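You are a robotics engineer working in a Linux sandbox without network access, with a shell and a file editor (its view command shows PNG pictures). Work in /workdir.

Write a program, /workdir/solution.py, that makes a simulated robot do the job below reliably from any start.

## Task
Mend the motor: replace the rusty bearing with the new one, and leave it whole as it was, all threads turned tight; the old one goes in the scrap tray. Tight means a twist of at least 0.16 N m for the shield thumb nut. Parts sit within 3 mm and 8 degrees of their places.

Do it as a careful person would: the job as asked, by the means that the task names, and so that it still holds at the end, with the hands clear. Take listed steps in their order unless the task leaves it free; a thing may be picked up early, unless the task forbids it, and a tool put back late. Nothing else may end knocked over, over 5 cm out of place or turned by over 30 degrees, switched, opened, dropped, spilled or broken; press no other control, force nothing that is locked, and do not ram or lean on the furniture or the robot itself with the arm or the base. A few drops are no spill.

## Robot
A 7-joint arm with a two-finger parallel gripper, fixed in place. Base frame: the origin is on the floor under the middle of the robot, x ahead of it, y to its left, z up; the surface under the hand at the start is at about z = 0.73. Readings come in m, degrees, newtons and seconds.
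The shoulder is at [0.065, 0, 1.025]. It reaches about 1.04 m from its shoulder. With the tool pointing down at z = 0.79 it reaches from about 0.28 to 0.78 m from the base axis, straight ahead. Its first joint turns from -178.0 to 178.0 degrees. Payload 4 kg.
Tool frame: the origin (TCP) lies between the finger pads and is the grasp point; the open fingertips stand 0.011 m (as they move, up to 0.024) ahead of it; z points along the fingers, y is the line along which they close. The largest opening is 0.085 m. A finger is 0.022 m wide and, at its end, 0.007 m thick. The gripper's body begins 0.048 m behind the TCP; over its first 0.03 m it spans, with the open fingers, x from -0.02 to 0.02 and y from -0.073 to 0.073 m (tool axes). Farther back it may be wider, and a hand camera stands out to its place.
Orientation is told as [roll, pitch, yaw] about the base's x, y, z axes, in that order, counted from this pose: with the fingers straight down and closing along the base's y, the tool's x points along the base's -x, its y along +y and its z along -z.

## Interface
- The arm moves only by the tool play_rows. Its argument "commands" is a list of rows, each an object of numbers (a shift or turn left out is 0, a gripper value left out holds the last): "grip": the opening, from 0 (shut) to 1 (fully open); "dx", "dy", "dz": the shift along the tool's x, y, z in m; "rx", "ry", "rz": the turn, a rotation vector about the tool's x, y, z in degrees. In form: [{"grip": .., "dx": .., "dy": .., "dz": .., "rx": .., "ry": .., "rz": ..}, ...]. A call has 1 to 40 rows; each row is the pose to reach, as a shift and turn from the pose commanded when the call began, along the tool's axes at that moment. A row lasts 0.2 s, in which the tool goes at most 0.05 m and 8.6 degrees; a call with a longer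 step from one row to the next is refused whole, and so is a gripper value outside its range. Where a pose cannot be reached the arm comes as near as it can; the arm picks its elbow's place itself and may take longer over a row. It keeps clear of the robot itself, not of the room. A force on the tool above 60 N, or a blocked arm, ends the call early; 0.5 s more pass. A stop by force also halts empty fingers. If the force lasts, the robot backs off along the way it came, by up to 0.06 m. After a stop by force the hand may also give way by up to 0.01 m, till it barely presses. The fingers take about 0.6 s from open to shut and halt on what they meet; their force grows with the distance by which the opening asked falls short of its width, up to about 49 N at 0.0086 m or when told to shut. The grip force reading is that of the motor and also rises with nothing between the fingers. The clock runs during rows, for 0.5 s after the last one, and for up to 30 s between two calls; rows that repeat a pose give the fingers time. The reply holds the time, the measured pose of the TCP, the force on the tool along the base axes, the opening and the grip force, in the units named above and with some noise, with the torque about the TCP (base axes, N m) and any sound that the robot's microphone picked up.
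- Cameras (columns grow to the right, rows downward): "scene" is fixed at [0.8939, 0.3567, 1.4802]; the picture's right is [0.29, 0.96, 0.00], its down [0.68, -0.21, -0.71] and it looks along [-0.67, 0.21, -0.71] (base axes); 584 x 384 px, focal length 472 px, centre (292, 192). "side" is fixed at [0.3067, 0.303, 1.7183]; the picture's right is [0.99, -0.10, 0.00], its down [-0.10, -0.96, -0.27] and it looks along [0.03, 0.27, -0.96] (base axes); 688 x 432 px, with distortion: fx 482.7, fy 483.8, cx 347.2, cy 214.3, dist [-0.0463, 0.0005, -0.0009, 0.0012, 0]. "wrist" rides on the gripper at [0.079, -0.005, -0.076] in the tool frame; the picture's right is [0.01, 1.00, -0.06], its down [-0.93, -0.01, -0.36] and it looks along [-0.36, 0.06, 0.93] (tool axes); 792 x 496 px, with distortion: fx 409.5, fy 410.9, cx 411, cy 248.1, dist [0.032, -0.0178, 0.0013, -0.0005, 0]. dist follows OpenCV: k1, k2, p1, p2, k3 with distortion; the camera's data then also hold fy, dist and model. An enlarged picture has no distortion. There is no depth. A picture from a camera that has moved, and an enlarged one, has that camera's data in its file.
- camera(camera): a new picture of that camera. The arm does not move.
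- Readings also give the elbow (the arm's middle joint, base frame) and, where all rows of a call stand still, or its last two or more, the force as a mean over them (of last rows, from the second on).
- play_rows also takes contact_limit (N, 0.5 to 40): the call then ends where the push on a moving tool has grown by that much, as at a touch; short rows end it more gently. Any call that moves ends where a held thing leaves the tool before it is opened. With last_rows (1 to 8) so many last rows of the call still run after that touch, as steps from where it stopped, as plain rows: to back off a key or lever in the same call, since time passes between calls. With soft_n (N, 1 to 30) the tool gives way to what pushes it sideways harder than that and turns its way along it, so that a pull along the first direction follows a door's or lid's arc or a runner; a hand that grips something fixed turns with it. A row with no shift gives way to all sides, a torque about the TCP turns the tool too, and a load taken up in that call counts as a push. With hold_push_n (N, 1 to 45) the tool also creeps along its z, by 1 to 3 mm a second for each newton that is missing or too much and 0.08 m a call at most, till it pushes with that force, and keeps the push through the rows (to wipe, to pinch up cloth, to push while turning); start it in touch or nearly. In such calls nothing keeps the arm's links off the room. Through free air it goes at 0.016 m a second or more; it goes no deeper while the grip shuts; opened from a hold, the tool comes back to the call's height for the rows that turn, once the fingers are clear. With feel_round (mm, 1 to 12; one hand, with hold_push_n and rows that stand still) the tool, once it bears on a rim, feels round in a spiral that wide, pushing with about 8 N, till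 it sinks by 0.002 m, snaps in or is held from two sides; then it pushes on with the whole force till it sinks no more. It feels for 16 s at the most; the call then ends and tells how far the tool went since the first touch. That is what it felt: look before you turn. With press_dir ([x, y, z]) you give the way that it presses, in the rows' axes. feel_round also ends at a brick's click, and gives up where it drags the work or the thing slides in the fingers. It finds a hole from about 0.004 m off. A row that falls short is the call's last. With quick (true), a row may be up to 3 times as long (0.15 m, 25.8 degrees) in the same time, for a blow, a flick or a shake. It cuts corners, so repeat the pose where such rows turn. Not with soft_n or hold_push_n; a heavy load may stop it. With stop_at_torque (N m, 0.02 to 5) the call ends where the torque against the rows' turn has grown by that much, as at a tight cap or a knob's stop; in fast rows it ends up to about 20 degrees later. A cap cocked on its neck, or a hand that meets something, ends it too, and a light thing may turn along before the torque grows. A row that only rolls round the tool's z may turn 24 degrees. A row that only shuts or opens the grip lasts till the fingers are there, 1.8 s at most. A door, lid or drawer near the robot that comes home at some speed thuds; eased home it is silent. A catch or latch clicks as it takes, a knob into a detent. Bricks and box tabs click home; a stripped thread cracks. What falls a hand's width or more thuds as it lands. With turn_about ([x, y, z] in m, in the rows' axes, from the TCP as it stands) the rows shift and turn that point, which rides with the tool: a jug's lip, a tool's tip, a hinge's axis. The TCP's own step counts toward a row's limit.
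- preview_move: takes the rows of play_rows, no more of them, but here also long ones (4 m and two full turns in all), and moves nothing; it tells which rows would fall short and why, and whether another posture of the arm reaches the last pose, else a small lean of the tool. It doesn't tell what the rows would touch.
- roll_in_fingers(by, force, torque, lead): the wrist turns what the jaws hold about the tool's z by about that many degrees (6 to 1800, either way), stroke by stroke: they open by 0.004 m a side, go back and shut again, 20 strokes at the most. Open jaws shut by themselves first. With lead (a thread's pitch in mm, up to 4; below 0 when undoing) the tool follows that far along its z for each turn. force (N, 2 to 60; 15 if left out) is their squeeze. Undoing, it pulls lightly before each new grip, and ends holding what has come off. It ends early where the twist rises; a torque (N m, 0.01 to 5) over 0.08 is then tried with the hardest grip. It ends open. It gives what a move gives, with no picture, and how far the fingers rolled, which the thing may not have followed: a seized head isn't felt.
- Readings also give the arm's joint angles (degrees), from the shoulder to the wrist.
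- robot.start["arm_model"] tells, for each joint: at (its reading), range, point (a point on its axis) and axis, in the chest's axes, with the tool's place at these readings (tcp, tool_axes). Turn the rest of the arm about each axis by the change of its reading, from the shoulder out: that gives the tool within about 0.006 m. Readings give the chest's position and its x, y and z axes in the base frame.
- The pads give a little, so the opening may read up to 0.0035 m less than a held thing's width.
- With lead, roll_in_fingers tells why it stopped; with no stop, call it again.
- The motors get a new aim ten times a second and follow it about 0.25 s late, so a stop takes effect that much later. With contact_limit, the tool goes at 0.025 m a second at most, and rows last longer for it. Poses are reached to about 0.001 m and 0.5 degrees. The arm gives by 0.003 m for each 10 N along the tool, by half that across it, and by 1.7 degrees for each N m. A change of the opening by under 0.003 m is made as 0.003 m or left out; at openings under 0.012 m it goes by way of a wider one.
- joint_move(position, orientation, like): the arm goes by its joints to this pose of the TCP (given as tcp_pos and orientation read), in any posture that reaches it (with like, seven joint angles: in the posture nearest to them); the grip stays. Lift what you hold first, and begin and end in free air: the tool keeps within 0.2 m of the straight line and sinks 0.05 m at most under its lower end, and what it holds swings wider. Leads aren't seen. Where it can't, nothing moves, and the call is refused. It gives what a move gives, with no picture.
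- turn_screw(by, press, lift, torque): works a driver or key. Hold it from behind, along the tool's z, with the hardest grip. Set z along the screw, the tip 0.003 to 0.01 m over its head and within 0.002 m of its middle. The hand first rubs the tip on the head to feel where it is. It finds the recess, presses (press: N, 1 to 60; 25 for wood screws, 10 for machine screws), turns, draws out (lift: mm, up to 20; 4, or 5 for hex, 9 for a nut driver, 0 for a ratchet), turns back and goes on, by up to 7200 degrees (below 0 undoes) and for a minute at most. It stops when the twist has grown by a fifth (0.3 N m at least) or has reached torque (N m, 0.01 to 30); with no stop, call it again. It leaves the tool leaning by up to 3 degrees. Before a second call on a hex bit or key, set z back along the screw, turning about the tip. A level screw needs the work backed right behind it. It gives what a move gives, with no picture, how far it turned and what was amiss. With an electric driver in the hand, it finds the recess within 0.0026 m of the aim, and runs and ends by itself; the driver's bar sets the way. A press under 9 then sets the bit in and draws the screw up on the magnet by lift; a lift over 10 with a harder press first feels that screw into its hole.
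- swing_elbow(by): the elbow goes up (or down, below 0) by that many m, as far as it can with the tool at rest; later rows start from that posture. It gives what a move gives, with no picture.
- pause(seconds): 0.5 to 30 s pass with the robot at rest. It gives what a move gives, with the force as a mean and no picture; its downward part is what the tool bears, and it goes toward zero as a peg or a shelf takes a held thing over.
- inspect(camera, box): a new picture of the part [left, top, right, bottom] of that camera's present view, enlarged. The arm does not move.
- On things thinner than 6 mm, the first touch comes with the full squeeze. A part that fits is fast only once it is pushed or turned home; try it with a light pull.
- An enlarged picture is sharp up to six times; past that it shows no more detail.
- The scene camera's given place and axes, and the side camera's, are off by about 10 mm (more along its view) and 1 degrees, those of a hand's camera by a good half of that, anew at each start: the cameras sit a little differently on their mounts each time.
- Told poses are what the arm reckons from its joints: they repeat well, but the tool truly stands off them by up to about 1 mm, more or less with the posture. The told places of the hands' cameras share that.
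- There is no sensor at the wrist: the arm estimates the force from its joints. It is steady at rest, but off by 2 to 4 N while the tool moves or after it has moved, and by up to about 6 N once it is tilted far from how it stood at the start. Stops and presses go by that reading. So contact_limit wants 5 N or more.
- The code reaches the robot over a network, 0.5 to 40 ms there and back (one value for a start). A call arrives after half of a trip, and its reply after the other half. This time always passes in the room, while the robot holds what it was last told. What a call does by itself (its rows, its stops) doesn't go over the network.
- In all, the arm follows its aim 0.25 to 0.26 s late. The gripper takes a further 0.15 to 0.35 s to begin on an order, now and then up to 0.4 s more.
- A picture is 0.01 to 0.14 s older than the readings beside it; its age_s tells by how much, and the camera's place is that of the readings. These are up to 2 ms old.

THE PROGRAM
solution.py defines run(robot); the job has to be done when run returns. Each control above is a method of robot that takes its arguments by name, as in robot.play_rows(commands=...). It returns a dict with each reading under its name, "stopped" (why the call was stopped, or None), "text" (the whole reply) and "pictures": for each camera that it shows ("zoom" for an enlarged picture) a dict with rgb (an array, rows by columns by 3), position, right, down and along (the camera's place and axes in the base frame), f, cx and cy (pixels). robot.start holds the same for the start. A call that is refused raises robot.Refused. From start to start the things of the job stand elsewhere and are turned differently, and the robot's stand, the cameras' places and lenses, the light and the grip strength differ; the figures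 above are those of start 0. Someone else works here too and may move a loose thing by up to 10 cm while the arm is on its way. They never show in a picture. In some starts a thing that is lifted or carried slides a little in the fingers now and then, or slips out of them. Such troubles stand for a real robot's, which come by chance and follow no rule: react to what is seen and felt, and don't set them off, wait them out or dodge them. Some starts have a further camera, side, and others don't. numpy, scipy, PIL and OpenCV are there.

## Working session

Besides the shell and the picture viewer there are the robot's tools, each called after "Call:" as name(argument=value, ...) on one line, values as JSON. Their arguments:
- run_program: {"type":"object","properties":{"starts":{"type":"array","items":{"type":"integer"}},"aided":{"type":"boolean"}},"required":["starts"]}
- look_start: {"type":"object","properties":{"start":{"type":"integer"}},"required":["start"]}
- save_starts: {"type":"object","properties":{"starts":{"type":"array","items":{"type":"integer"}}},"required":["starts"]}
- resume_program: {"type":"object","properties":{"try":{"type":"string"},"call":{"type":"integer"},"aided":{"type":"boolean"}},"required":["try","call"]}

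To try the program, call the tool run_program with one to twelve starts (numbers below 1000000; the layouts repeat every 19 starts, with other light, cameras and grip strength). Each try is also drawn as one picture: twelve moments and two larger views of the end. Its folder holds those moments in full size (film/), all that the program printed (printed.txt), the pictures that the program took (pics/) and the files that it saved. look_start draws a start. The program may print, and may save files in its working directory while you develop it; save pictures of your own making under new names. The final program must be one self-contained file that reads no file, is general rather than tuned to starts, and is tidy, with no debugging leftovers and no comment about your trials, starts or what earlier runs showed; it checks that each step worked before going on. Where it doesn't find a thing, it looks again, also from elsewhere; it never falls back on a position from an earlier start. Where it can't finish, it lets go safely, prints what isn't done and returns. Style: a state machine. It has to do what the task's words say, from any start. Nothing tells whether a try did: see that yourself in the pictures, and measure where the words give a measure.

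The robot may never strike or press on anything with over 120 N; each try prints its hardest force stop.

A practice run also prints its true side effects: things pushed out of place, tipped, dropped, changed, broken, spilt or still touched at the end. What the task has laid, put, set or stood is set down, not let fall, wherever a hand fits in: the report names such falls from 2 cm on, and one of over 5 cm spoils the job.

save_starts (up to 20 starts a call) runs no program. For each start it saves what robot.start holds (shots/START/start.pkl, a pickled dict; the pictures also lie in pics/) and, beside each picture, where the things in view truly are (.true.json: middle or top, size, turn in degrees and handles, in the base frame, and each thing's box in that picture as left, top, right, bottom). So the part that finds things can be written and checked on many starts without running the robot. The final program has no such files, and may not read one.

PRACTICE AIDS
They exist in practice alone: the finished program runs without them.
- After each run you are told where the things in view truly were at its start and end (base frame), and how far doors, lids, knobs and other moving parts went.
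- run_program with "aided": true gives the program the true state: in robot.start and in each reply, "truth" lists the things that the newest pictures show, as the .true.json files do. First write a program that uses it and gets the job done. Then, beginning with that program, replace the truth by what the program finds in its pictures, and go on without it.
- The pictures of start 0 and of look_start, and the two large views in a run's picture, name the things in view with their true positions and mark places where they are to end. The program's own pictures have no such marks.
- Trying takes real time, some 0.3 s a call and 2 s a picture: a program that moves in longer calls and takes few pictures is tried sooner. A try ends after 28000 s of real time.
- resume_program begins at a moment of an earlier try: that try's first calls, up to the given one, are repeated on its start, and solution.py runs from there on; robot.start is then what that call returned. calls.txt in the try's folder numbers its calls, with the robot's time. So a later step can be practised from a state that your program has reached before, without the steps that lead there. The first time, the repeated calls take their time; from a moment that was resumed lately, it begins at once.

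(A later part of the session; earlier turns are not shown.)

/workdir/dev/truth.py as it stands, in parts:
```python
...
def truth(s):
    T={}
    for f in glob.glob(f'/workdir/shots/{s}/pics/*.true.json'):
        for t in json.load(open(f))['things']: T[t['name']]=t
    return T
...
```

```bash
cd /workdir && cat dev/ba.py && cat dev/lib.py && cat dev/truth.py && cat dev/mont.py
```

```text
import sys,pickle; sys.path.insert(0,'/workdir/dev')
from vis import *
import vis
L=lambda f: pickle.load(open('/workdir/runs/'+f+'.pkl','rb'))['pic']
def RG(r,z,x=0,a0=0,a1=360,n=48):
    a=np.radians(np.linspace(a0,a1,n,endpoint=False)); c,s=np.cos(a),np.sin(a)
    return np.c_[x+r*c,r*s,z+0*a,-s,c,0*a]
def LN(a,b,n):
    a=np.array(a,float);b=np.array(b,float)
    return np.array([np.r_[a+(b-a)*(i+.5)/n,(b-a)/np.linalg.norm(b-a)] for i in range(n)])
P=dict(e0=0,e1=0,e2=0,e3=0,e4=0,e5=0,Z=742,px=80,py=62,pz=4,capr=10.2,capz=130,hubr=18.7,hubz=114,hole=6.2,
 dr=45.5,dz=60.5,s0=26.5,s1=39.5,sw=2,br=20.8,bz=76,bh=8.5,nr=10,nh=3.1,nz0=78,nz1=77.3,ex=60,er=10.5,ew=9,tr=4.4,tz=124,ro=46,ri=43,rz=56,pr=7,str=1.9,stz=70,eh=3.3,obr=15.5,obz=70.5)
bl=[(20,-38),(42,-38),(66,-40),(73,-33),(77,-24),(79,-12),(79.5,0),(79,12),(77,24),(73,33),(66,40),(42,38),(20,38)]
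for i,(r,a) in enumerate(bl): P[f'bx{i}']=r*math.cos(math.radians(a));P[f'by{i}']=r*math.sin(math.radians(a));P[f'bz{i}']=90+a/40*9
for g in 'ABC': P['x'+g]=254;P['y'+g]=585.3;P['a'+g]=9.3
P.update(xD=28.7,yD=599.7,aD=9.3,xE=83.5,yE=451,aE=9.3,fz=70,sz=56.3)
def plate(p):
    c=[(p['px'],p['py']),(-p['px'],p['py']),(-p['px'],-p['py']),(p['px'],-p['py'])]
    return np.vstack([LN([*c[i],p['pz']],[*c[(i+1)%4],p['pz']],20) for i in range(4)])
def fan(p):
    v=[[p[f'b{k}{i}'] for k in 'xyz'] for i in range(13)]
    return np.vstack([repeated(np.vstack([LN(v[i],v[i+1],4) for i in range(12)]),3,90),RG(p['hubr'],p['hubz'])])
def shield(p):
    z=p['dz'];w=p['sw']
    sl=np.vstack([LN([p['s0']+1,w,z],[p['s1']-1,w,z],3),LN([p['s0']+1,-w,z],[p['s1']-1,-w,z],3),LN([p['s0'],-1,z],[p['s0'],1,z],2),LN([p['s1'],-1,z],[p['s1'],1,z],2)])
    return np.vstack([repeated(sl,12,15),RG(p['dr'],z),RG(p['br'],p['bz']),RG(p['bh'],p['bz'])])
def ears(p): return repeated(np.vstack([RG(p['er'],p['dz'],p['ex'],-110,110,20),LN([46,p['ew'],p['dz']],[54,p['ew'],p['dz']],3),LN([46,-p['ew'],p['dz']],[54,-p['ew'],p['dz']],3),RG(p['eh'],p['dz'],p['ex'],n=16)]),2)
def nuts(p): return np.vstack([RG(p[k],p[z],sg*p['ex'],n=24) for k in ('nr','nh') for sg,z in ((-1,'nz0'),(1,'nz1'))])
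tipf=lambda p:RG(p['tr'],p['tz'],n=24)
cap=lambda p:RG(p['capr'],p['capz'])
studs=lambda p:repeated(RG(p['str'],p['stz'],p['ex'],n=12),2)
rim=lambda p:np.vstack([RG(p['ro'],p['rz']),RG(p['ri'],p['rz']),repeated(RG(p['pr'],p['rz'],p['ex'],n=24),2)])
ob=lambda p:RG(p['obr'],p['obz'])
fanD=lambda p:raised(np.vstack([fan(p),RG(p['hole'],p['hubz'])]),-p['fz'])
shE=lambda p:raised(np.vstack([shield(p),ears(p)]),-p['sz'])
obs=[('002_start0/'+n,'A',[plate,fan,cap]) for n in ('mz99','mz9','mz-60','sidez','m9')]+[('003_start0/cap0','A',[plate,fan,cap]),('003_start0/fan0','B',[fan,tipf])]
obs+=[('003_start0/'+n,'B',[plate,shield,nuts,tipf]) for n in ('shield0','shield1','shield2')]+[('004_start0/nutopen','B',[plate,shield,tipf])]
obs+=[('006_start0/shieldon','C',[plate,shield,ears,studs,tipf]),('006_start0/old','C',[plate,rim,studs,tipf,ob]),('006_start0/oldz','C',[plate,rim,tipf,ob]),('006_start0/oldside','C',[rim,ob]),('006_start0/bare','C',[plate,rim,studs,tipf]),('005_start0/stud','C',[shield,ears,studs]),('003_start0/fandown','D',[fanD]),('011_start0/fandown','D',[fanD]),('006_start0/shielddown','E',[shE])]
V=[View(L(o[0])) for o in obs]
def pose(p,g): return Pose(np.array([p['x'+g],p['y'+g],p['Z']])*MM,p['a'+g],0.9625)
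err=lambda p:np.array([p[f'e{i}'] for i in range(6)])*[MM,MM,MM,.001,.001,.001]
P0=dict(P)
def model(p,fs,cache):
    for f in fs:
        if f not in cache: cache[f]=f(p)
    return np.vstack([cache[f] for f in fs])
geo=[k for k in P if k[0]=='e' and k[1].isdigit() or k[-1] in 'ABCDEZ']
for it,reach in enumerate((6,5,4,3,3,2,1.5,1,1,.7,.5)):
    keys=[k for k in geo if k!='Z' and (it>1 or k[0]=='e')] if it<3 else [k for k in P if k not in('Z',)]
    M=[]
    for v,(n,g,fs) in zip(V,obs):
        v.correct(err(P)); E=model(P,fs,{}); pts,px,nm=v.snap(E,pose(P,g),reach*MM)
        idx=[np.abs(E[:,:3]-q).sum(1).argmin() for q in pts]; M.append((idx,px,nm,v.pixels_per_m(pose(P,g).point([0,0,70]))*MM))
    def res(x):
        p={**P,**dict(zip(keys,x))};c={};out=[]
        for v,(n,g,fs),(idx,px,nm,k) in zip(V,obs,M):
            v.correct(err(p)); out.append(((v.project(pose(p,g).point(model(p,fs,c)[idx,:3]))-px)*nm).sum(1)/k)
        out.append([(p[k]-P0[k])*(10 if k in('capz','tz','bz','hubz') else 0.03) for k in keys])
        return np.concatenate(out)
    r=least_squares(res,[P[k] for k in keys],loss='cauchy',f_scale=reach/4,max_nfev=6); P.update(zip(keys,r.x))
    print(reach,np.median(np.abs(r.fun)).round(3),end='; ')
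print({k:round(float(v),2) for k,v in P.items() if not(k[0]=='b' and k[-1].isdigit())})
print([tuple(round(float(P[f'b{k}{i}']),1) for k in 'xyz') for i in range(13)])
ims=[]
for v,(n,g,fs) in zip(V,obs):
    if n.split('/')[1] not in('mz9','sidez','shield2','old','stud','shielddown'): continue
    v.correct(err(P)); im=v.rgb.astype(np.uint8).copy()
    for u in v.project(pose(P,g).point(model(P,fs,{})[:,:3])): cv2.circle(im,tuple(np.clip(u*16,-1e5,1e5).astype(int)),24,(255,0,0),-1,cv2.LINE_AA,4)
    ims.append(cv2.resize(im,(560,350),interpolation=cv2.INTER_AREA))
cv2.imwrite('/tmp/m.png',np.vstack([np.hstack(ims[:3]),np.hstack(ims[3:])])[:,:,::-1])
pickle.dump(P,open('/workdir/dev/ba.pkl','wb'))
import math, pickle
import numpy as np, cv2
from scipy.spatial.transform import Rotation as Rot
R0=np.diag([-1.,1.,-1.])
def rot_of(o): return Rot.from_euler('xyz',o,degrees=True).as_matrix()@R0
def down(yaw): return rot_of([0,0,yaw])
def euler_of(R): return Rot.from_matrix(R@R0.T).as_euler('xyz',degrees=True)
class Arm:
    def __init__(s,robot):
        s.r=robot; s.last=robot.start; s.n=0; s.truth={}
        s.take(robot.start)
    def take(s,rep):
        if 'tcp_pos' in rep: s.last=rep
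        return rep
    @property
    def p(s): return np.array(s.last['tcp_pos'])
    @property
    def R(s): return rot_of(s.last['orientation'])
    def show(s,tag=''):
        l=s.last
        print(tag,'t',l['t'],'p',l['tcp_pos'],'o',l['orientation'],'F',l['contact_force'],'T',l['wrist_torque'],'w',l['gripper_width'],l['grip_force'],'j7',l['joint angles'][6],l['stopped'], [x for x in l['text'].split('\n') if x.split(':')[0] not in ('t','tcp_pos','orientation','contact_force','wrist_torque','gripper_width','grip_force','joint angles','elbow','chest position','chest axes',"joints allow a turn about the tool's z of")])
    def rows(s,rows,**k): return s.take(s.r.play_rows(commands=rows,**k))
    def move(s,p,R=None,step=0.04,grip=None,hold=0,**k):
        R=s.R if R is None else R
        Rc=s.R
        d=Rc.T@(np.array(p)-s.p); rv=Rot.from_matrix(Rc.T@R).as_rotvec(degrees=True)
        n=max(1,math.ceil(np.linalg.norm(d)/step),math.ceil(np.linalg.norm(rv)/8))
        n=min(n,40-hold)
        rows=[]
        for i in list(range(1,n+1))+[n]*hold:
            f=i/n
            row=dict(zip(('dx','dy','dz','rx','ry','rz'),map(float,np.r_[d*f,rv*f])))
            if grip is not None: row['grip']=grip
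            rows.append(row)
        return s.rows(rows,**k)
    def grip(s,w,n=1): return s.rows([{'grip':float(np.clip(w/0.085,0,1))}]*n)
    def pic(s,name,cam='wrist',box=None):
        rep=s.r.camera(camera=cam) if box is None else s.r.inspect(camera=cam,box=[int(b) for b in box])
        pc=rep['pictures'][cam if box is None else 'zoom']
        pickle.dump(dict(pic=pc,truth=rep.get('truth'),p=s.p,R=s.R),open(name+'.pkl','wb'))
        s.lastpic=rep
        return pc
def project(pc,P):
    P=np.atleast_2d(P)-pc['position']
    x=P@pc['right'];y=P@pc['down'];z=P@pc['along'];x=x/z;y=y/z
    if pc.get('dist') is not None:
        k1,k2,p1,p2,k3=pc['dist'];r2=x*x+y*y;g=1+k1*r2+k2*r2**2+k3*r2**3
        x,y=x*g+2*p1*x*y+p2*(r2+2*x*x),y*g+p1*(r2+2*y*y)+2*p2*x*y
    return np.c_[pc['f']*x+pc['cx'],pc.get('fy',pc['f'])*y+pc['cy']]
def tip(w): return 0.011+math.sqrt(0.055**2-(0.035465-(0.0853-w)/2)**2)-0.042039
def things(a,name):
    return [t for t in a.r.camera(camera='scene')['truth'] if t['name']==name]
def fine(a,p,R,n=2,**k):
    a.move(p,R,**k)
    for i in range(n): a.move(p,R)
def zoom(a,name,P,half=0.06):
    pc=a.r.camera(camera='wrist')['pictures']['wrist']
    u,v=project(pc,P)[0]; h=half*pc['f']/((np.array(P)-pc['position'])@pc['along'])
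    return a.pic(name,box=[max(0,u-h*1.6),max(0,v-h),min(792,u+h*1.6),min(496,v+h)])
import time
T0=time.time()
def tr(a,name):
    print('   ',round(time.time()-T0),[(t['centre'],t['yaw'],t['tilt']) for t in a.r.camera(camera='wrist')['truth'] if t['name']==name],round(time.time()-T0))
M=np.array([0.254,0.5853,0.742]); psi=9.3; s=0.9625
Rb=Rot.from_euler('z',psi,degrees=True).as_matrix()
B=lambda x,y,z: M+Rb@[x,y,z]
def jm(a,p,yaw):
    az=math.degrees(math.atan2(p[1],p[0]-0.06)); j=a.last['joint angles']
    like=[az,j[1],0,j[3],0,j[5],(180-az+yaw+180)%360-180]
    a.take(a.r.joint_move(position=[float(x) for x in p],orientation=[0,0,yaw],like=like)); print('jm',a.last['t'],np.round((a.p-p)*1000,1),a.last['orientation'],a.last['joint angles'])
def line(a,dz,step,**k):
    n=min(40,max(1,math.ceil(abs(dz)/step)))
    return a.rows([{'dz':dz*i/n} for i in range(1,n+1)],**k)
def approach(a,p,R,hs=(0.012,0.006,0.003,0),**k):
    for h in hs:
        a.move(p+[0,0,h],R,**k); print('   err',np.round((a.p-p-[0,0,h])*1000,1),a.last['orientation'])
def views(a,name,P,R,half):
    zoom(a,name,P,half); a.pic(name+'_full')
def stroke(a,sg,g=0.016,**k):
    g=g/0.085;o=0.029/0.085
    a.rows([{'grip':g}]+[{'rz':sg*24*i,'dz':sg*0.001*24*i/360} for i in range(1,6)],**k); a.show('stroke')
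    a.rows([{'grip':o}]+[{'rz':-sg*24*i} for i in range(1,6)])
class Arm2(Arm):
    def __init__(s,robot):
        super().__init__(robot); s.pc=s.p; s.Rc=s.R; s.var=np.ones(6)
    def play(s,poses,free=False,**k):
        rows=[]
        for p,R,g in poses:
            row=dict(zip(('dx','dy','dz','rx','ry','rz'),map(float,np.r_[s.Rc.T@(p-s.pc),Rot.from_matrix(s.Rc.T@R).as_rotvec(degrees=True)])))
            if g is not None: row['grip']=float(np.clip(g/0.085,0,1))
            rows.append(row)
        rep=s.rows(rows,**k)
        p,R,_=poses[-1]
        if rep['stopped']:
            d=p-s.pc
            if "row's line" in rep['stopped'] and np.linalg.norm(d)>1e-3: s.pc=s.pc+d*((s.p-s.pc)@d)/(d@d); s.var[2]+=0.5
            else: s.pc=s.p; s.Rc=s.R; s.var[:]=5
        else:
            s.pc,s.Rc=p,R
            if free:
                e=np.r_[s.p-s.pc,Rot.from_matrix(s.R@s.Rc.T).as_rotvec()]
                pass
                K=s.var/(s.var+1); s.var=s.var*(1-K)+0.003; e*=K
                s.pc=s.pc+e[:3]; s.Rc=Rot.from_rotvec(e[3:]).as_matrix()@s.Rc
        return rep
    def move(s,p,R=None,step=0.04,grip=None,hold=0,free=True,**k):
        R=s.Rc if R is None else R; d=np.array(p)-s.pc; rv=Rot.from_matrix(R@s.Rc.T).as_rotvec()
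        n=min(40-hold,max(1,math.ceil(np.linalg.norm(d)/step),math.ceil(np.degrees(np.linalg.norm(rv))/8)))
        return s.play([(s.pc+d*i/n,Rot.from_rotvec(rv*i/n).as_matrix()@s.Rc,grip) for i in list(range(1,n+1))+[n]*hold],free,**k)
    def dz(s,d,step=0.002,**k): return s.move(s.pc+[0,0,d],step=step,free=False,**k)
    def roll(s,deg,dz=0,grip=None,n=None,**k):
        n=n or math.ceil(abs(deg)/24)
        return s.play(([(s.pc,s.Rc,grip)] if grip is not None else [])+[(s.pc+s.Rc[:,2]*dz*i/n,s.Rc@Rot.from_euler('z',deg*i/n,degrees=True).as_matrix(),None) for i in range(1,n+1)],**k)
    def show(s,tag=''):
        l=s.last; f=lambda v:','.join(str(x) for x in v)
        print(tag,l['t'],'p',f(l['tcp_pos']),'zc %.4f'%s.pc[2],'o',f(l['orientation']),'F',f(l['contact_force']),'Tz',l['wrist_torque'][2],'w',l['gripper_width'],l['grip_force'],(l['stopped'] or '')[:70].replace('the force on the tool changed by as much as was asked','F'),l.get('heard',''),l.get('fingers rolled',''))
def tr(a,name):
    print('   ',[(t['centre'],t['yaw'],t['tilt']) for t in a.r.camera(camera='wrist')['truth'] if t['name']==name][:2])
import json,glob,pickle,numpy as np,os
def truth(s):
    T={}
    for f in glob.glob(f'/workdir/shots/{s}/pics/*.true.json'):
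        for t in json.load(open(f))['things']: T[t['name']]=t
    return T
STARTS=sorted(int(x) for x in os.listdir('/workdir/shots'))
if __name__=='__main__':
  for s in STARTS:
    if s<19: continue
    T=truth(s); m=T['motor end shield']; a=np.radians(m['yaw']); R=np.array([[np.cos(a),np.sin(a)],[-np.sin(a),np.cos(a)]])
    loc=lambda p:(R@(np.array(p[:2])-m['centre'][:2])*1000).round().astype(int).tolist()
    b=T.get('new bearing'); t=T['motor scrap']; rr=lambda p:round(np.hypot(p[0]-.06,p[1]),3)
    print(s,m['yaw'],T['motor fan']['yaw'],m['size'][0],rr(m['centre']),'brg',b and (loc(b['centre']),b['tilt'],round(b['centre'][2]-t['top'][2],3)),'tray',loc(t['top']),rr(t['top']),len(glob.glob(f'shots/{s}/pics/*.png')))
import sys,pickle,cv2,numpy as np
# mont.py out cols width files...
out,cols,W=sys.argv[1],int(sys.argv[2]),int(sys.argv[3])
ims=[]
for f in sys.argv[4:]:
    if f.endswith('.pkl'): im=pickle.load(open(f,'rb'))['pic']['rgb'][:,:,::-1].copy()
    else: im=cv2.imread(f)
    H=int(W*496/792)
    s=min(W/im.shape[1],H/im.shape[0]); im=cv2.resize(im,None,fx=s,fy=s,interpolation=cv2.INTER_AREA)[:H,:W]
    c=np.zeros((H,W,3),np.uint8); c[:im.shape[0],:im.shape[1]]=im
    cv2.putText(c,f.split('/')[-1][:-4],(4,14),0,0.45,(0,255,255),1); ims.append(c)
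while len(ims)%cols: ims.append(ims[0]*0)
cv2.imwrite(out,np.vstack([np.hstack(ims[i:i+cols]) for i in range(0,len(ims),cols)]))
```

```bash
cd /workdir && python3 dev/truth.py && python3 dev/mont.py /tmp/m.png 3 520 start0/pics/000_scene.png start0/pics/000_wrist.png start0/pics/000_side.png shots/10/pics/*scene.png shots/10/pics/*wrist.png shots/25/pics/*scene.png shots/25/pics/*wrist.png shots/20/pics/*scene.png shots/20/pics/*wrist.png; nproc; python3 -c "
import sys; sys.path.insert(0,'dev')
from truth import *
for k,v in truth(0).items(): print(k,{a:b for a,b in v.items() if a!='name'})
import pickle
for s in range(19):
    d=pickle.load(open(f'shots/{s}/start.pkl','rb')); T=truth(s); print(s,d['tcp_pos'],d['orientation'],T['motor end shield']['centre'],list(d['pictures']))
"
```

```text
19 9.0 9.0 0.136 0.616 brg ([151, -98], 0, 0.001) tray [267, -97] 0.711 3
20 15.0 15.0 0.144 0.636 brg ([108, -184], 0, -0.01) tray [270, -93] 0.689 3
21 -8.0 -8.0 0.143 0.61 brg ([148, -99], 0, 0.001) tray [265, -100] 0.72 3
22 -3.0 -3.0 0.145 0.55 brg ([159, -96], 0, 0.001) tray [284, -88] 0.69 3
23 -3.0 -3.0 0.144 0.497 brg ([157, -98], 0, 0.001) tray [287, -92] 0.618 3
24 12.0 12.0 0.139 0.566 brg ([157, -97], 0, 0.001) tray [293, -103] 0.668 3
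25 5.0 5.0 0.143 0.668 brg ([156, -99], 0, 0.0) tray [289, -96] 0.796 3
26 5.0 5.0 0.137 0.576 brg ([157, -95], 0, 0.001) tray [277, -109] 0.716 3
27 13.0 13.0 0.134 0.566 brg ([150, -94], 0, 0.001) tray [267, -93] 0.694 3
28 4.0 4.0 0.151 0.651 brg ([157, -93], 0, 0.002) tray [291, -86] 0.723 3
29 -105.0 -105.0 0.135 0.557 brg ([148, -95], 0, 0.001) tray [263, -94] 0.729 3
30 10.0 10.0 0.14 0.603 brg ([148, -97], 0, 0.001) tray [264, -96] 0.732 3
31 7.0 7.0 0.143 0.609 brg ([159, -100], 0, 0.001) tray [294, -104] 0.715 3
32 -15.0 -15.0 0.15 0.567 brg ([156, -98], 0, 0.001) tray [277, -98] 0.665 3
33 10.0 10.0 0.131 0.626 brg ([158, -94], 0, 0.0) tray [277, -105] 0.681 3
34 3.0 3.0 0.136 0.564 brg ([152, -94], 0, 0.001) tray [270, -93] 0.701 3
35 -4.0 -4.0 0.143 0.52 brg ([156, -93], 0, 0.002) tray [278, -94] 0.625 3
36 4.0 4.0 0.145 0.55 brg ([154, -98], 0, 0.001) tray [273, -97] 0.681 3
37 -97.0 -97.0 0.131 0.494 brg ([156, -94], 0, 0.001) tray [277, -94] 0.657 3
39 15.0 15.0 0.144 0.636 brg ([108, -184], 0, -0.01) tray [270, -93] 0.689 3
2
new bearing {'centre': [0.418, 0.512, 0.747], 'size': [0.031, 0.031, 0.01], 'yaw': 9.0, 'tilt': 0, 'foot_top_z': [0.742, 0.752], 'box': [287, 267, 304, 284]}
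motor end shield {'centre': [0.254, 0.585, 0.806], 'size': [0.136, 0.089, 0.019], 'yaw': 9.0, 'tilt': 0, 'foot_top_z': [0.796, 0.815], 'box': [284, 173, 329, 210]}
motor fan {'centre': [0.253, 0.592, 0.831], 'size': [0.151, 0.141, 0.042], 'yaw': 9.0, 'tilt': 0, 'foot_top_z': [0.809, 0.852], 'box': [269, 152, 345, 205]}
shield thumb nut {'centre': [0.311, 0.595, 0.809], 'size': [0.021, 0.021, 0.015], 'yaw': -115.0, 'tilt': 0, 'foot_top_z': [0.801, 0.817], 'box': [315, 198, 326, 207]}
shaft cap {'centre': [0.254, 0.585, 0.859], 'size': [0.021, 0.021, 0.014], 'yaw': 9.0, 'tilt': 0, 'foot_top_z': [0.852, 0.867], 'box': [302, 158, 313, 171]}
motor scrap {'top': [0.533, 0.531, 0.746], 'size': [0.098, 0.072], 'yaw': 9.0}
fan motor {'centre': [0.254, 0.585, 0.802], 'size': [0.154, 0.119, 0.119], 'yaw': 9.0, 'tilt': 0, 'foot_top_z': [0.742, 0.861], 'box': [265, 173, 349, 241]}
motor job board {'centre': [0.256, 0.576, 0.736], 'size': [0.656, 0.326, 0.012], 'yaw': 9.0, 'tilt': 0, 'foot_top_z': [0.73, 0.742], 'box': [180, 106, 467, 384]}
0 [0.0682, 0.3703, 1.0803] [0.1, 0.0, 0.0] [0.254, 0.585, 0.806] ['scene', 'wrist', 'side']
1 [-0.1868, 0.327, 1.0574] [0.0, 0.1, 0.0] [0.083, 0.636, 0.819] ['scene', 'wrist', 'side']
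2 [0.155, 0.4331, 1.0434] [0.0, 0.0, 0.0] [0.451, 0.468, 0.807] ['scene', 'wrist', 'side']
3 [0.2425, 0.2877, 1.131] [0.0, 0.0, 0.0] [0.378, 0.449, 0.818] ['scene', 'wrist', 'side']
4 [0.3148, 0.3357, 1.0777] [0.0, -0.1, 0.1] [0.303, 0.433, 0.814] ['scene', 'wrist', 'side']
5 [0.3535, 0.2652, 1.0071] [0.1, -0.1, -0.1] [0.178, 0.554, 0.809] ['scene', 'wrist', 'side']
6 [0.4688, 0.0795, 1.0973] [0.0, 0.0, 0.0] [0.361, 0.596, 0.81] ['scene', 'wrist', 'side']
7 [0.3884, 0.2456, 1.1124] [0.0, -0.1, 0.0] [0.367, 0.487, 0.812] ['scene', 'wrist', 'side']
8 [0.2419, 0.3913, 1.0667] [0.1, 0.0, 0.0] [0.264, 0.528, 0.806] ['scene', 'wrist', 'side']
9 [0.0627, 0.3713, 1.101] [0.0, 0.0, 0.0] [0.213, 0.633, 0.807] ['scene', 'wrist', 'side']
10 [0.3423, -0.3706, 1.0027] [0.0, 0.0, 0.0] [0.321, -0.492, 0.812] ['scene', 'wrist', 'side']
11 [0.2435, 0.2866, 1.1058] [0.0, 0.0, 0.0] [0.323, 0.543, 0.814] ['scene', 'wrist', 'side']
12 [0.3176, 0.302, 1.0725] [0.1, 0.1, -0.1] [0.258, 0.576, 0.813] ['scene', 'wrist', 'side']
13 [0.1577, 0.4324, 1.0817] [0.1, -0.1, -0.1] [0.428, 0.431, 0.813] ['scene', 'wrist', 'side']
14 [0.3665, 0.3089, 1.0251] [0.1, 0.0, 0.0] [0.151, 0.619, 0.793] ['scene', 'wrist', 'side']
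15 [0.4483, 0.1025, 1.0711] [0.0, 0.0, 0.0] [0.363, 0.476, 0.813] ['scene', 'wrist', 'side']
16 [-0.0173, 0.4329, 1.0853] [0.0, 0.0, 0.0] [0.312, 0.455, 0.812] ['scene', 'wrist', 'side']
17 [0.4784, 0.2583, 1.0608] [0.0, 0.0, -0.1] [0.332, 0.478, 0.812] ['scene', 'wrist', 'side']
18 [0.244, -0.3946, 1.058] [-0.1, 0.0, 0.0] [0.399, -0.359, 0.796] ['scene', 'wrist', 'side']
```

View /tmp/m.png

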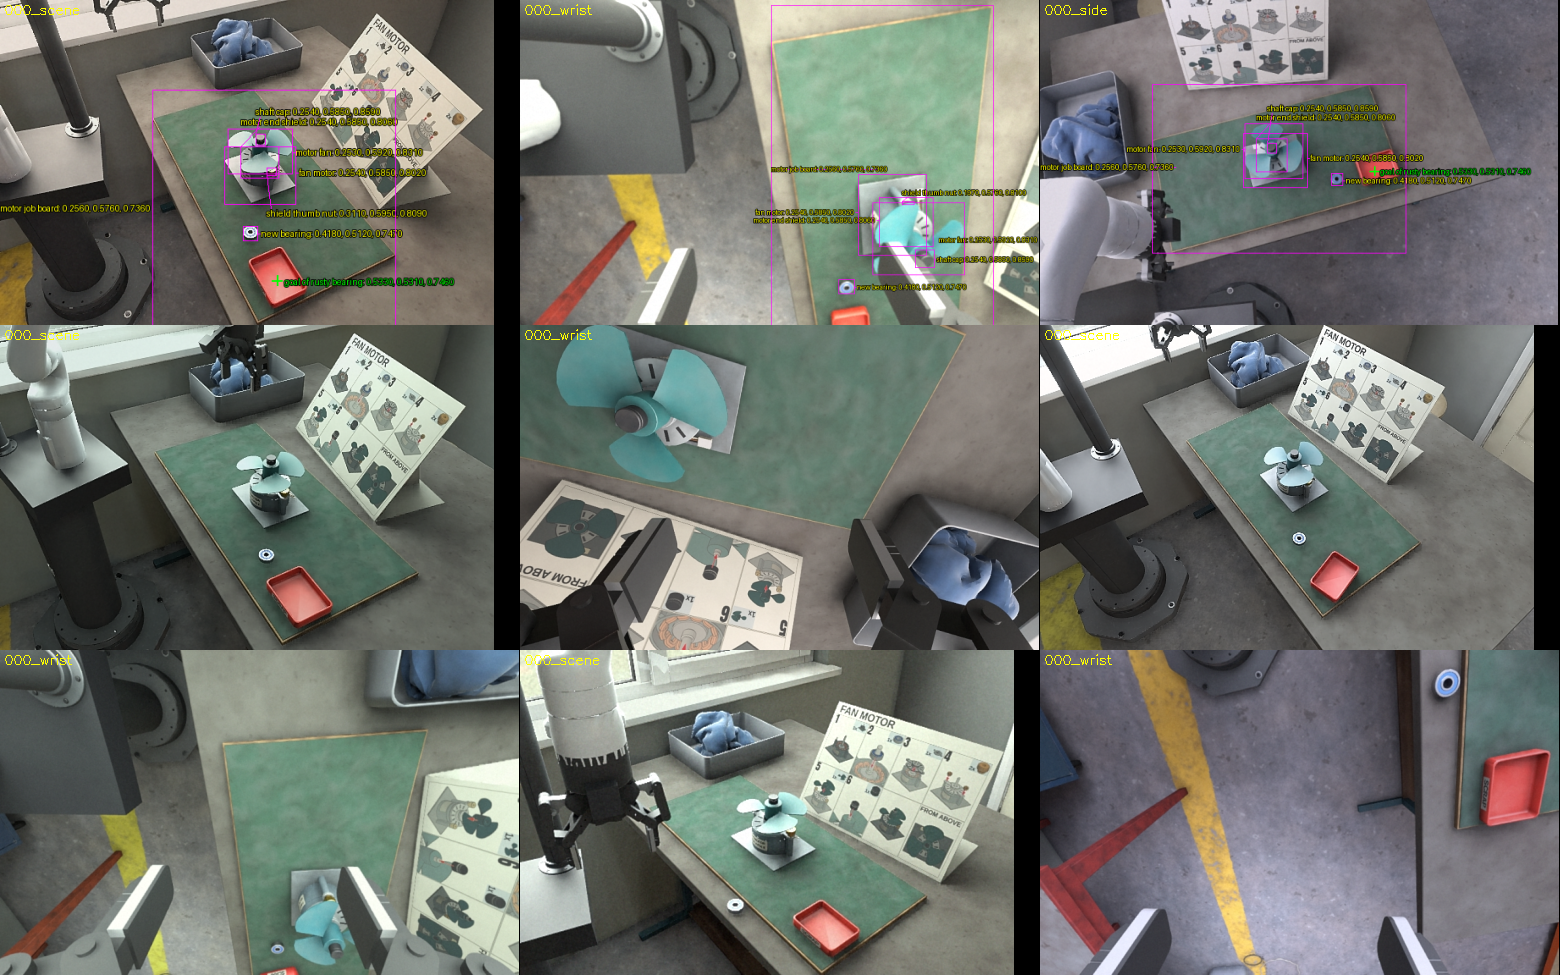

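```bash
cd /workdir && ls runs/00[2-6]_start0/*.pkl runs/01*_start0/*.pkl | sed 's/runs\///; s/_start0//; s/.pkl//' | tr '\n' ' '; R=runs; python3 dev/mont.py /tmp/m.png 4 440 $R/003_start0/capheld.pkl $R/003_start0/fanheld.pkl $R/005_start0/nutheld.pkl $R/006_start0/shieldheld_full.pkl $R/006_start0/oldheld_full.pkl $R/006_start0/newheld_full.pkl $R/006_start0/nutdown_full.pkl $R/006_start0/shieldon_full.pkl $R/006_start0/old_full.pkl $R/006_start0/tray_full.pkl $R/006_start0/new_full.pkl $R/003_start0/shield1.pkl
```

```text
002/leaf 002/leaf_scene 002/leaf_side 002/leafz1 002/leafz2 002/leafz3 002/leafz4 002/m-60 002/m189 002/m9 002/m99 002/mz-60 002/mz189 002/mz9 002/mz99 002/side 002/sidez 003/cap0 003/capdown 003/capheld 003/fan0 003/fandown 003/fanheld 003/shield0 003/shield1 003/shield2 004/nutend 004/nutopen 005/nutend 005/nutheld 005/stud 006/bare 006/bare_full 006/new 006/new_full 006/newheld 006/newheld_full 006/newon 006/newon_full 006/nut0 006/nut0_full 006/nutdown 006/nutdown_full 006/nutheld 006/nutheld_full 006/nutover 006/nutover_full 006/old 006/old_full 006/oldheld 006/oldheld_full 006/oldside 006/oldz 006/shieldat 006/shieldat_full 006/shielddown 006/shielddown_full 006/shieldheld 006/shieldheld_full 006/shieldon 006/shieldon2 006/shieldon2_full 006/shieldon_full 006/tray 006/tray2 006/tray2_full 006/tray_full 010/nutover-1 010/nutover-1_full 010/nutover1 010/nutover1_full 010/shieldin 010/shieldon2 010/shieldon2_full 011/fandown 011/fandown_full 011/fanheld 011/fanheld_full 
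```

View /tmp/m.png

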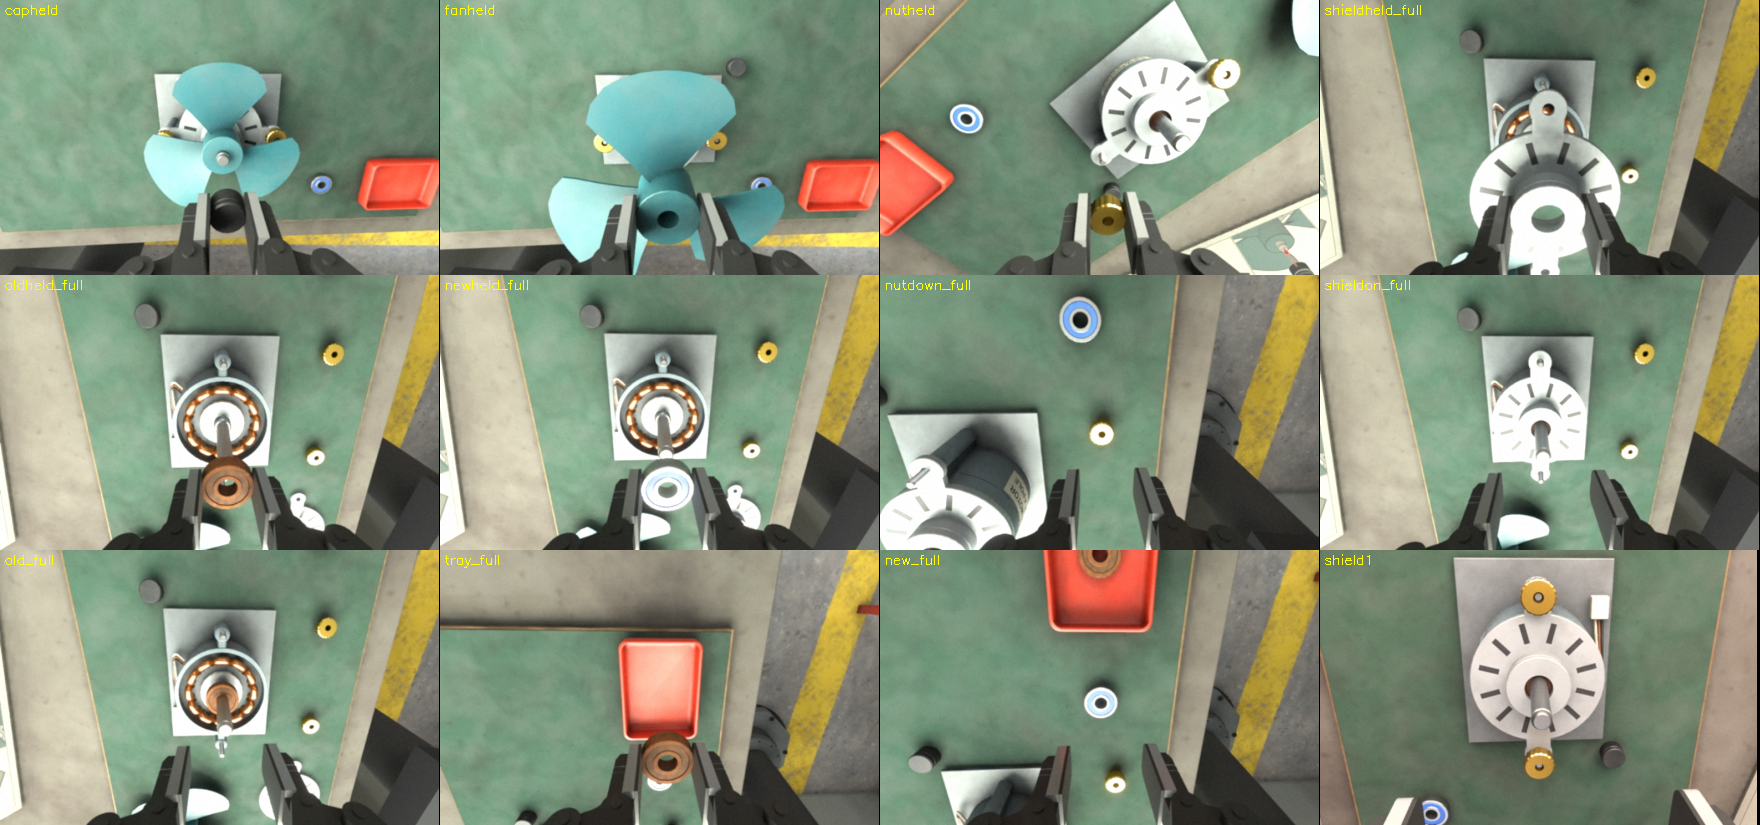

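```bash
cd /workdir && sed -n '/^def run/,$p' solution.py | cut -c1-220; for r in 010 011; do echo == $r; cut -c1-200 runs/${r}_start0/printed.txt | awk 'NR<=22 || NR%4==0' | head -42; done; cat runs/010_start0/calls.txt | grep -n roll_in | cut -c1-250
```

```text
def run(robot):
    a=Arm2(robot); print(round(time.time()-T0))
    R=down(psi-180)
    def sync(p):
        a.take(robot.joint_move(position=list(p),orientation=[0,0,psi-180],like=a.last['joint angles'])); a.pc=p; a.Rc=R; a.var[:]=0
    sync(B(0.06*s,0,0.15))
    a.move(B(0.06*s,0,0.0925),down(psi-180+72))
    for i in range(10):
        a.roll(144,0.0004,grip=0.016,quick=True); a.show('stroke')
        a.roll(-144,grip=0.028,quick=True)
    tr(a,'shield thumb nut')
    a.roll(40,grip=0.028)
    a.grip(0); a.show('grip')
    for i in range(14):
        a.roll(3 if i<8 else 10); a.roll(0,n=1); a.show('slow'); 
        if i%4==1: tr(a,'shield thumb nut')
    a.roll(-50,grip=0.028)
    for tq in (0.22,0.35,1.5):
        a.take(robot.roll_in_fingers(by=90,force=20,torque=tq,lead=1.0)); a.show(f'roll{tq}'); print(a.last['stopped']); tr(a,'shield thumb nut')
    a.pc=a.p;a.Rc=a.R
    a.dz(0.08,0.02); sync(B(0.06*s,0,0.17))
    a.move(B(-0.221,0.05,0.17),R,grip=0.05); views(a,'fandown',B(-0.22,0.05,0.03),R,0.09)
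    a.move(B(-0.221,0.05,0.08),R); a.move(B(-0.221,0.05,0.0536),R,step=0.005); a.grip(0); a.show('fan')
    a.move(B(-0.221,0.05,0.19),R); a.move(B(0,0,0.19),R); views(a,'fanheld',a.p-[0,0,0.02],R,0.05)
    a.move(B(0,0,0.178),R); a.dz(-0.07,0.005,contact_limit=8); a.show('fan in'); tr(a,'motor fan')
    if a.p[2]>0.866: return
    a.grip(0.05); a.move(B(0,0,0.17),R,grip=0.034)
    C=np.array([0.334,0.668,0.742])
    a.move(C+[-0.005,-0.01,0.15],R); a.move(C+[0,0,0.08],R);a.show(); views(a,'capdown',C+[0,0,0.015],R,0.03)
    a.move(C+[0,0,0.027],R,step=0.01); a.grip(0); a.show('cap'); a.move(C+[0,0,0.1],R);  a.move(C+[-0.005,-0.01,0.155],R); a.show()
    a.move(B(0,0,0.165),R); sync(B(0,0,0.165)); views(a,'capheld',a.p-[0,0,0.02],R,0.03)
    a.dz(-0.04,contact_limit=6); a.show('touch')
    for i in range(7):
        a.dz(-0.002,hold=1); a.show('push')
        if a.last['contact_force'][2]>16: break
    tr(a,'shaft cap')
    a.dz(a.p[2]-a.pc[2]); a.grip(0.034); a.dz(0.025,0.02); a.grip(0)
    a.dz(-0.03,contact_limit=6); a.show('touch')
    for i in range(7):
        a.dz(-0.004,hold=1); a.show('push')
    a.dz(0.08,0.02); views(a,'capon',B(0,0,0.12),R,0.03); tr(a,'shaft cap')
== 010
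136
shield 623.4 p 0.0836,0.451,0.7722 zc 0.7721 o 0.0,0.1,-170.8 F 0.4,-0.7,1.9 Tz 0.06 w 0.0413 48.6   
insert 631.1 p 0.2539,0.5862,0.8257 zc 0.8257 o -0.1,0.1,-170.8 F -0.3,0.4,1.9 Tz 0.06 w 0.0413 48.7 stopped in row 17: the force on the tool changed by as much as was ask  
    [([0.254, 0.586, 0.806], 9.0, 0)]
push 632.2 p 0.2539,0.5861,0.8256 zc 0.8227 o -0.1,0.2,-170.8 F -0.2,1.1,5.8 Tz 0.0 w 0.0413 48.6   
push 633.3 p 0.2538,0.586,0.8252 zc 0.8197 o -0.2,0.2,-170.8 F -0.5,0.7,9.4 Tz 0.01 w 0.0413 48.2   
push 634.5 p 0.2539,0.5862,0.8248 zc 0.8167 o -0.2,0.3,-170.8 F -0.9,-1.4,14.1 Tz -0.04 w 0.0413 48.6   
    [([0.254, 0.586, 0.806], 9.0, 0)]
nut 643.4 p 0.2129,0.4625,0.7727 zc 0.7728 o 0.1,0.1,-170.7 F -0.2,-0.7,0.6 Tz 0.15 w 0.0205 20.0   
insert 651.4 p 0.1974,0.5768,0.8383 zc 0.8383 o 0.0,0.1,-98.9 F 0.0,0.6,1.2 Tz 0.09 w 0.0205 20.5 stopped in row 12: the force on the tool changed by as much as was ask  
    [([0.197, 0.576, 0.815], -23.0, 0), ([0.332, 0.482, 0.75], -125.0, 0)]
 652.1 p 0.1973,0.5767,0.8383 zc 0.8368 o 0.1,0.2,-98.9 F 0.3,2.1,2.2 Tz 0.09 w 0.0205 20.0   
stroke 654.7 p 0.1974,0.5765,0.8378 zc 0.8364 o -0.1,0.1,117.2 F 0.6,3.7,3.1 Tz 0.16 w 0.0205 20.1   
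    [([0.197, 0.576, 0.814], -167.0, 0), ([0.332, 0.482, 0.75], -125.0, 0)]
stroke 660.4 p 0.1971,0.5768,0.8354 zc 0.8360 o -0.1,-0.3,117.0 F 2.2,0.8,1.4 Tz 0.04 w 0.0208 20.2   
    [([0.197, 0.576, 0.814], 47.0, 0), ([0.332, 0.482, 0.75], -125.0, 0)]
stroke 666.2 p 0.1972,0.577,0.8358 zc 0.8356 o -0.2,0.0,116.9 F 3.0,1.1,1.2 Tz -0.06 w 0.0213 23.9   
stroke 671.4 p 0.1973,0.5767,0.8348 zc 0.8352 o 0.0,-0.2,117.0 F 1.6,1.0,1.0 Tz -0.03 w 0.0213 24.3   
stroke 676.7 p 0.197,0.5771,0.8346 zc 0.8348 o -0.3,-0.1,117.1 F 1.6,0.1,0.9 Tz -0.08 w 0.0208 22.3   
stroke 682.3 p 0.1971,0.5768,0.8343 zc 0.8344 o -0.1,-0.1,116.9 F 1.3,0.2,0.8 Tz 0.02 w 0.0205 19.4   
stroke 687.9 p 0.1971,0.577,0.834 zc 0.8340 o -0.2,0.0,116.8 F 3.1,0.4,-0.2 Tz 0.01 w 0.0208 20.0   
stroke 693.5 p 0.1973,0.5768,0.8334 zc 0.8336 o -0.2,-0.2,117.0 F 2.3,0.2,0.7 Tz 0.01 w 0.0213 24.0   
stroke 705.0 p 0.197,0.5772,0.8327 zc 0.8328 o -0.1,-0.4,117.1 F 4.0,0.7,0.8 Tz 0.01 w 0.0205 22.8   
stroke 727.8 p 0.197,0.5768,0.8311 zc 0.8312 o -0.2,0.0,117.1 F 2.9,1.0,1.0 Tz -0.16 w 0.0213 24.0   
    [([0.197, 0.576, 0.809], -165.0, 0), ([0.331, 0.482, 0.75], -125.0, 0)]
    [([0.197, 0.576, 0.808], 74.0, 0), ([0.331, 0.482, 0.75], -125.0, 0)]
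the twist at the wrist rose to the torque asked for
    [([0.197, 0.576, 0.808], 72.0, 0), ([0.311, 0.595, 0.815], -53.0, 0)]
stroke 799.2 p 0.3109,0.595,0.836 zc 0.8360 o 0.1,-0.2,128.0 F -1.0,0.7,0.4 Tz 0.08 w 0.0208 20.0 stopped in row 7: the torque grew by the amount asked; the commanded p  
    [([0.197, 0.576, 0.808], 72.0, 0), ([0.311, 0.595, 0.814], -155.0, 0)]
roll0.5 858.9 p 0.3111,0.5945,0.8356 zc 0.8361 o -0.3,0.6,-170.9 F -0.2,-0.2,-0.4 Tz -0.14 w 0.0316 0.0   180.0
None
    [([0.197, 0.576, 0.808], 72.0, 0), ([0.311, 0.595, 0.812], -156.0, 0)]
== 011
500
stroke 904.8 p 0.3108,0.5949,0.8342 zc 0.8341 o 0.0,-0.1,117.3 F 0.6,0.8,2.0 Tz 0.05 w 0.0213 23.7   
stroke 910.9 p 0.311,0.5944,0.8336 zc 0.8337 o 0.0,-0.1,117.5 F 0.3,-1.5,1.5 Tz 0.22 w 0.0205 18.3   
stroke 916.8 p 0.311,0.5946,0.8331 zc 0.8333 o 0.0,0.2,117.2 F 0.9,-2.6,1.6 Tz 0.13 w 0.0205 19.4   
stroke 922.7 p 0.3109,0.5947,0.8328 zc 0.8329 o 0.1,0.0,117.1 F 0.6,-0.5,0.7 Tz 0.0 w 0.0208 20.1   
stroke 928.6 p 0.3109,0.5946,0.8326 zc 0.8325 o 0.1,0.0,117.4 F -0.1,-1.4,-0.4 Tz 0.04 w 0.0213 24.1   
stroke 934.8 p 0.3108,0.5946,0.832 zc 0.8321 o 0.1,0.1,117.2 F 0.5,-0.5,1.1 Tz 0.1 w 0.0213 23.0   
stroke 940.5 p 0.3108,0.5946,0.8315 zc 0.8317 o 0.0,0.1,117.1 F 1.4,-1.2,2.0 Tz 0.07 w 0.0205 18.6   
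stroke 946.2 p 0.3109,0.5948,0.8317 zc 0.8313 o -0.1,0.1,117.3 F 1.7,-0.9,1.4 Tz -0.13 w 0.0205 18.9   
stroke 951.9 p 0.3107,0.5953,0.8318 zc 0.8309 o -0.1,0.0,117.5 F -1.1,-1.1,1.8 Tz 0.05 w 0.0208 21.0   
stroke 958.1 p 0.3103,0.5956,0.8312 zc 0.8305 o -0.2,-0.2,117.4 F -0.5,0.6,2.6 Tz 0.08 w 0.0208 22.8   
    [([0.197, 0.576, 0.808], 72.0, 0), ([0.311, 0.595, 0.808], 49.0, 0)]
grip 963.2 p 0.311,0.5947,0.8307 zc 0.8305 o -0.1,-0.1,-138.8 F -0.6,-0.6,1.4 Tz -0.22 w 0.0208 48.9   
slow 964.6 p 0.311,0.5947,0.8307 zc 0.8305 o -0.1,-0.2,-141.6 F -0.2,0.3,0.4 Tz -0.06 w 0.0208 48.1   
slow 966.1 p 0.311,0.5947,0.8307 zc 0.8305 o -0.1,-0.2,-144.5 F -0.2,0.3,0.1 Tz -0.01 w 0.0205 48.8   
    [([0.197, 0.576, 0.808], 72.0, 0), ([0.311, 0.595, 0.808], 49.0, 0)]
slow 967.6 p 0.3111,0.5947,0.8307 zc 0.8305 o -0.1,-0.2,-147.5 F -0.4,1.4,0.1 Tz -0.01 w 0.0205 49.0   
slow 969.0 p 0.3111,0.5947,0.8307 zc 0.8305 o -0.1,-0.2,-150.3 F -0.9,1.6,0.1 Tz 0.06 w 0.0205 48.8   
slow 970.4 p 0.3112,0.5947,0.8307 zc 0.8305 o -0.1,-0.3,-153.4 F -1.6,1.2,2.0 Tz 0.1 w 0.0205 48.5   
slow 971.9 p 0.3112,0.5947,0.8306 zc 0.8305 o 0.0,-0.1,-156.2 F -1.3,1.4,1.8 Tz 0.09 w 0.0208 48.3   
    [([0.197, 0.576, 0.808], 72.0, 0), ([0.311, 0.595, 0.808], 42.0, 0)]
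slow 973.3 p 0.3111,0.5946,0.8307 zc 0.8305 o 0.0,-0.2,-159.2 F -1.0,1.6,1.0 Tz 0.27 w 0.0208 48.1   
slow 976.2 p 0.3112,0.5947,0.8306 zc 0.8305 o 0.1,0.1,-172.5 F 0.0,1.1,1.0 Tz 0.01 w 0.0213 49.3   
slow 980.5 p 0.3111,0.595,0.8303 zc 0.8305 o 0.0,-0.1,157.7 F -0.1,-0.1,1.3 Tz 0.09 w 0.0213 48.7   
roll0.22 998.9 p 0.3115,0.5947,0.8301 zc 0.8305 o -0.1,-0.4,168.4 F -0.3,0.6,0.2 Tz -0.16 w 0.0316 0.1 the twist at the wrist rose to the torque asked for  15.0
the twist at the wrist rose to the torque asked for
    [([0.198, 0.577, 0.808], 72.0, 0), ([0.312, 0.594, 0.808], 34.0, 0)]
70:70 112.4 s roll_in_fingers
72:72 133.6 s roll_in_fingers
74:74 154.7 s roll_in_fingers
76:76 175.7 s roll_in_fingers
78:78 196.7 s roll_in_fingers
80:80 218.0 s roll_in_fingers
82:82 239.0 s roll_in_fingers
84:84 260.1 s roll_in_fingers
86:86 281.4 s roll_in_fingers
88:88 302.4 s roll_in_fingers
90:90 323.4 s roll_in_fingers
92:92 344.5 s roll_in_fingers
93:93 364.2 s roll_in_fingers
380:380 773.7 s roll_in_fingers
403:403 821.1 s roll_in_fingers
405:405 840.0 s roll_in_fingers
407:407 858.9 s roll_in_fingers
409:409 877.8 s roll_in_fingers
411:411 897.0 s roll_in_fingers
```

```bash
cd /workdir && python3 -c "
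import pickle,numpy as np
d=pickle.load(open('shots/0/start.pkl','rb')); print(d['arm_model']); print(d['text'][-300:])
a,b=0.4208,0.3143
def ik(r,h):
    D=np.hypot(r,h); e=np.arccos((D*D-a*a-b*b)/(2*a*b)); s=np.arctan2(r,h)-np.arctan2(b*np.sin(e),a+b*np.cos(e)); return np.array([s,e])
def fk(q): return a*np.sin(q[0])+b*np.sin(q.sum()), a*np.cos(q[0])+b*np.cos(q.sum())
for r0,r1 in((.4,.55),(.5,.695),(.6,.695),(.35,.695)):
    q0,q1=ik(r0,.207),ik(r1,.207); print(r0,r1,[round((fk(q0+(q1-q0)*f)[1]-.207)*1000,1) for f in(.25,.5,.75)])
"
```

```text
{'at': [88.56, 8.14, 0.06, 91.3, -0.02, 80.45, 91.47], 'range': [[-175.0, 175.0], [-126.0, 126.0], [-175.0, 175.0], [2.0, 145.0], [-175.0, 175.0], [-117.0, 117.0], [-175.0, 175.0]], 'point': [[0.06, 0.0, -0.1284], [0.0654, -0.0001, 0.0], [0.0725, 0.0295, 0.2083], [0.0669, 0.0594, 0.4165], [0.0659, 0.2651, 0.3823], [0.0684, 0.3696, 0.365], [0.0682, 0.3699, 0.1975]], 'axis': [[0.0, 0.0, 1.0], [-0.9997, 0.0251, 0.0], [-0.0036, -0.1416, -0.9899], [-0.9997, 0.0261, -0.0001], [-0.0258, -0.9861, 0.164], [-0.9997, 0.0262, 0.0002], [0.0002, -0.002, 1.0]], 'slides': [False, False, False, False, False, False, False], 'tcp': [0.0682, 0.3702, 0.0555], 'tool_axes': [[-1.0, 0.0005, 0.0002], [0.0005, 1.0, 0.002], [-0.0002, 0.002, -1.0]]}
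 0.0]
contact_force: [0.0, 0.0, 0.2]
wrist_torque: [0.01, 0.0, 0.0]
gripper_width: 0.0853
grip_force: 0.1
joint angles: [88.6, 8.1, 0.1, 91.3, 0.0, 80.4, 91.5]
elbow: [0.067, 0.0589, 1.4409]
chest position: [-0.0, 0.0001, 1.0248]
chest axes: [[1.0, -0.0002, 0.0], [0.0002, 1.0, 0.0], [0.0, 0.0, 1.0]]
0.4 0.55 [np.float64(2.5), np.float64(3.3), np.float64(2.5)]
0.5 0.695 [np.float64(6.6), np.float64(8.9), np.float64(6.7)]
0.6 0.695 [np.float64(2.3), np.float64(3.1), np.float64(2.4)]
0.35 0.695 [np.float64(18.0), np.float64(23.8), np.float64(17.5)]
```

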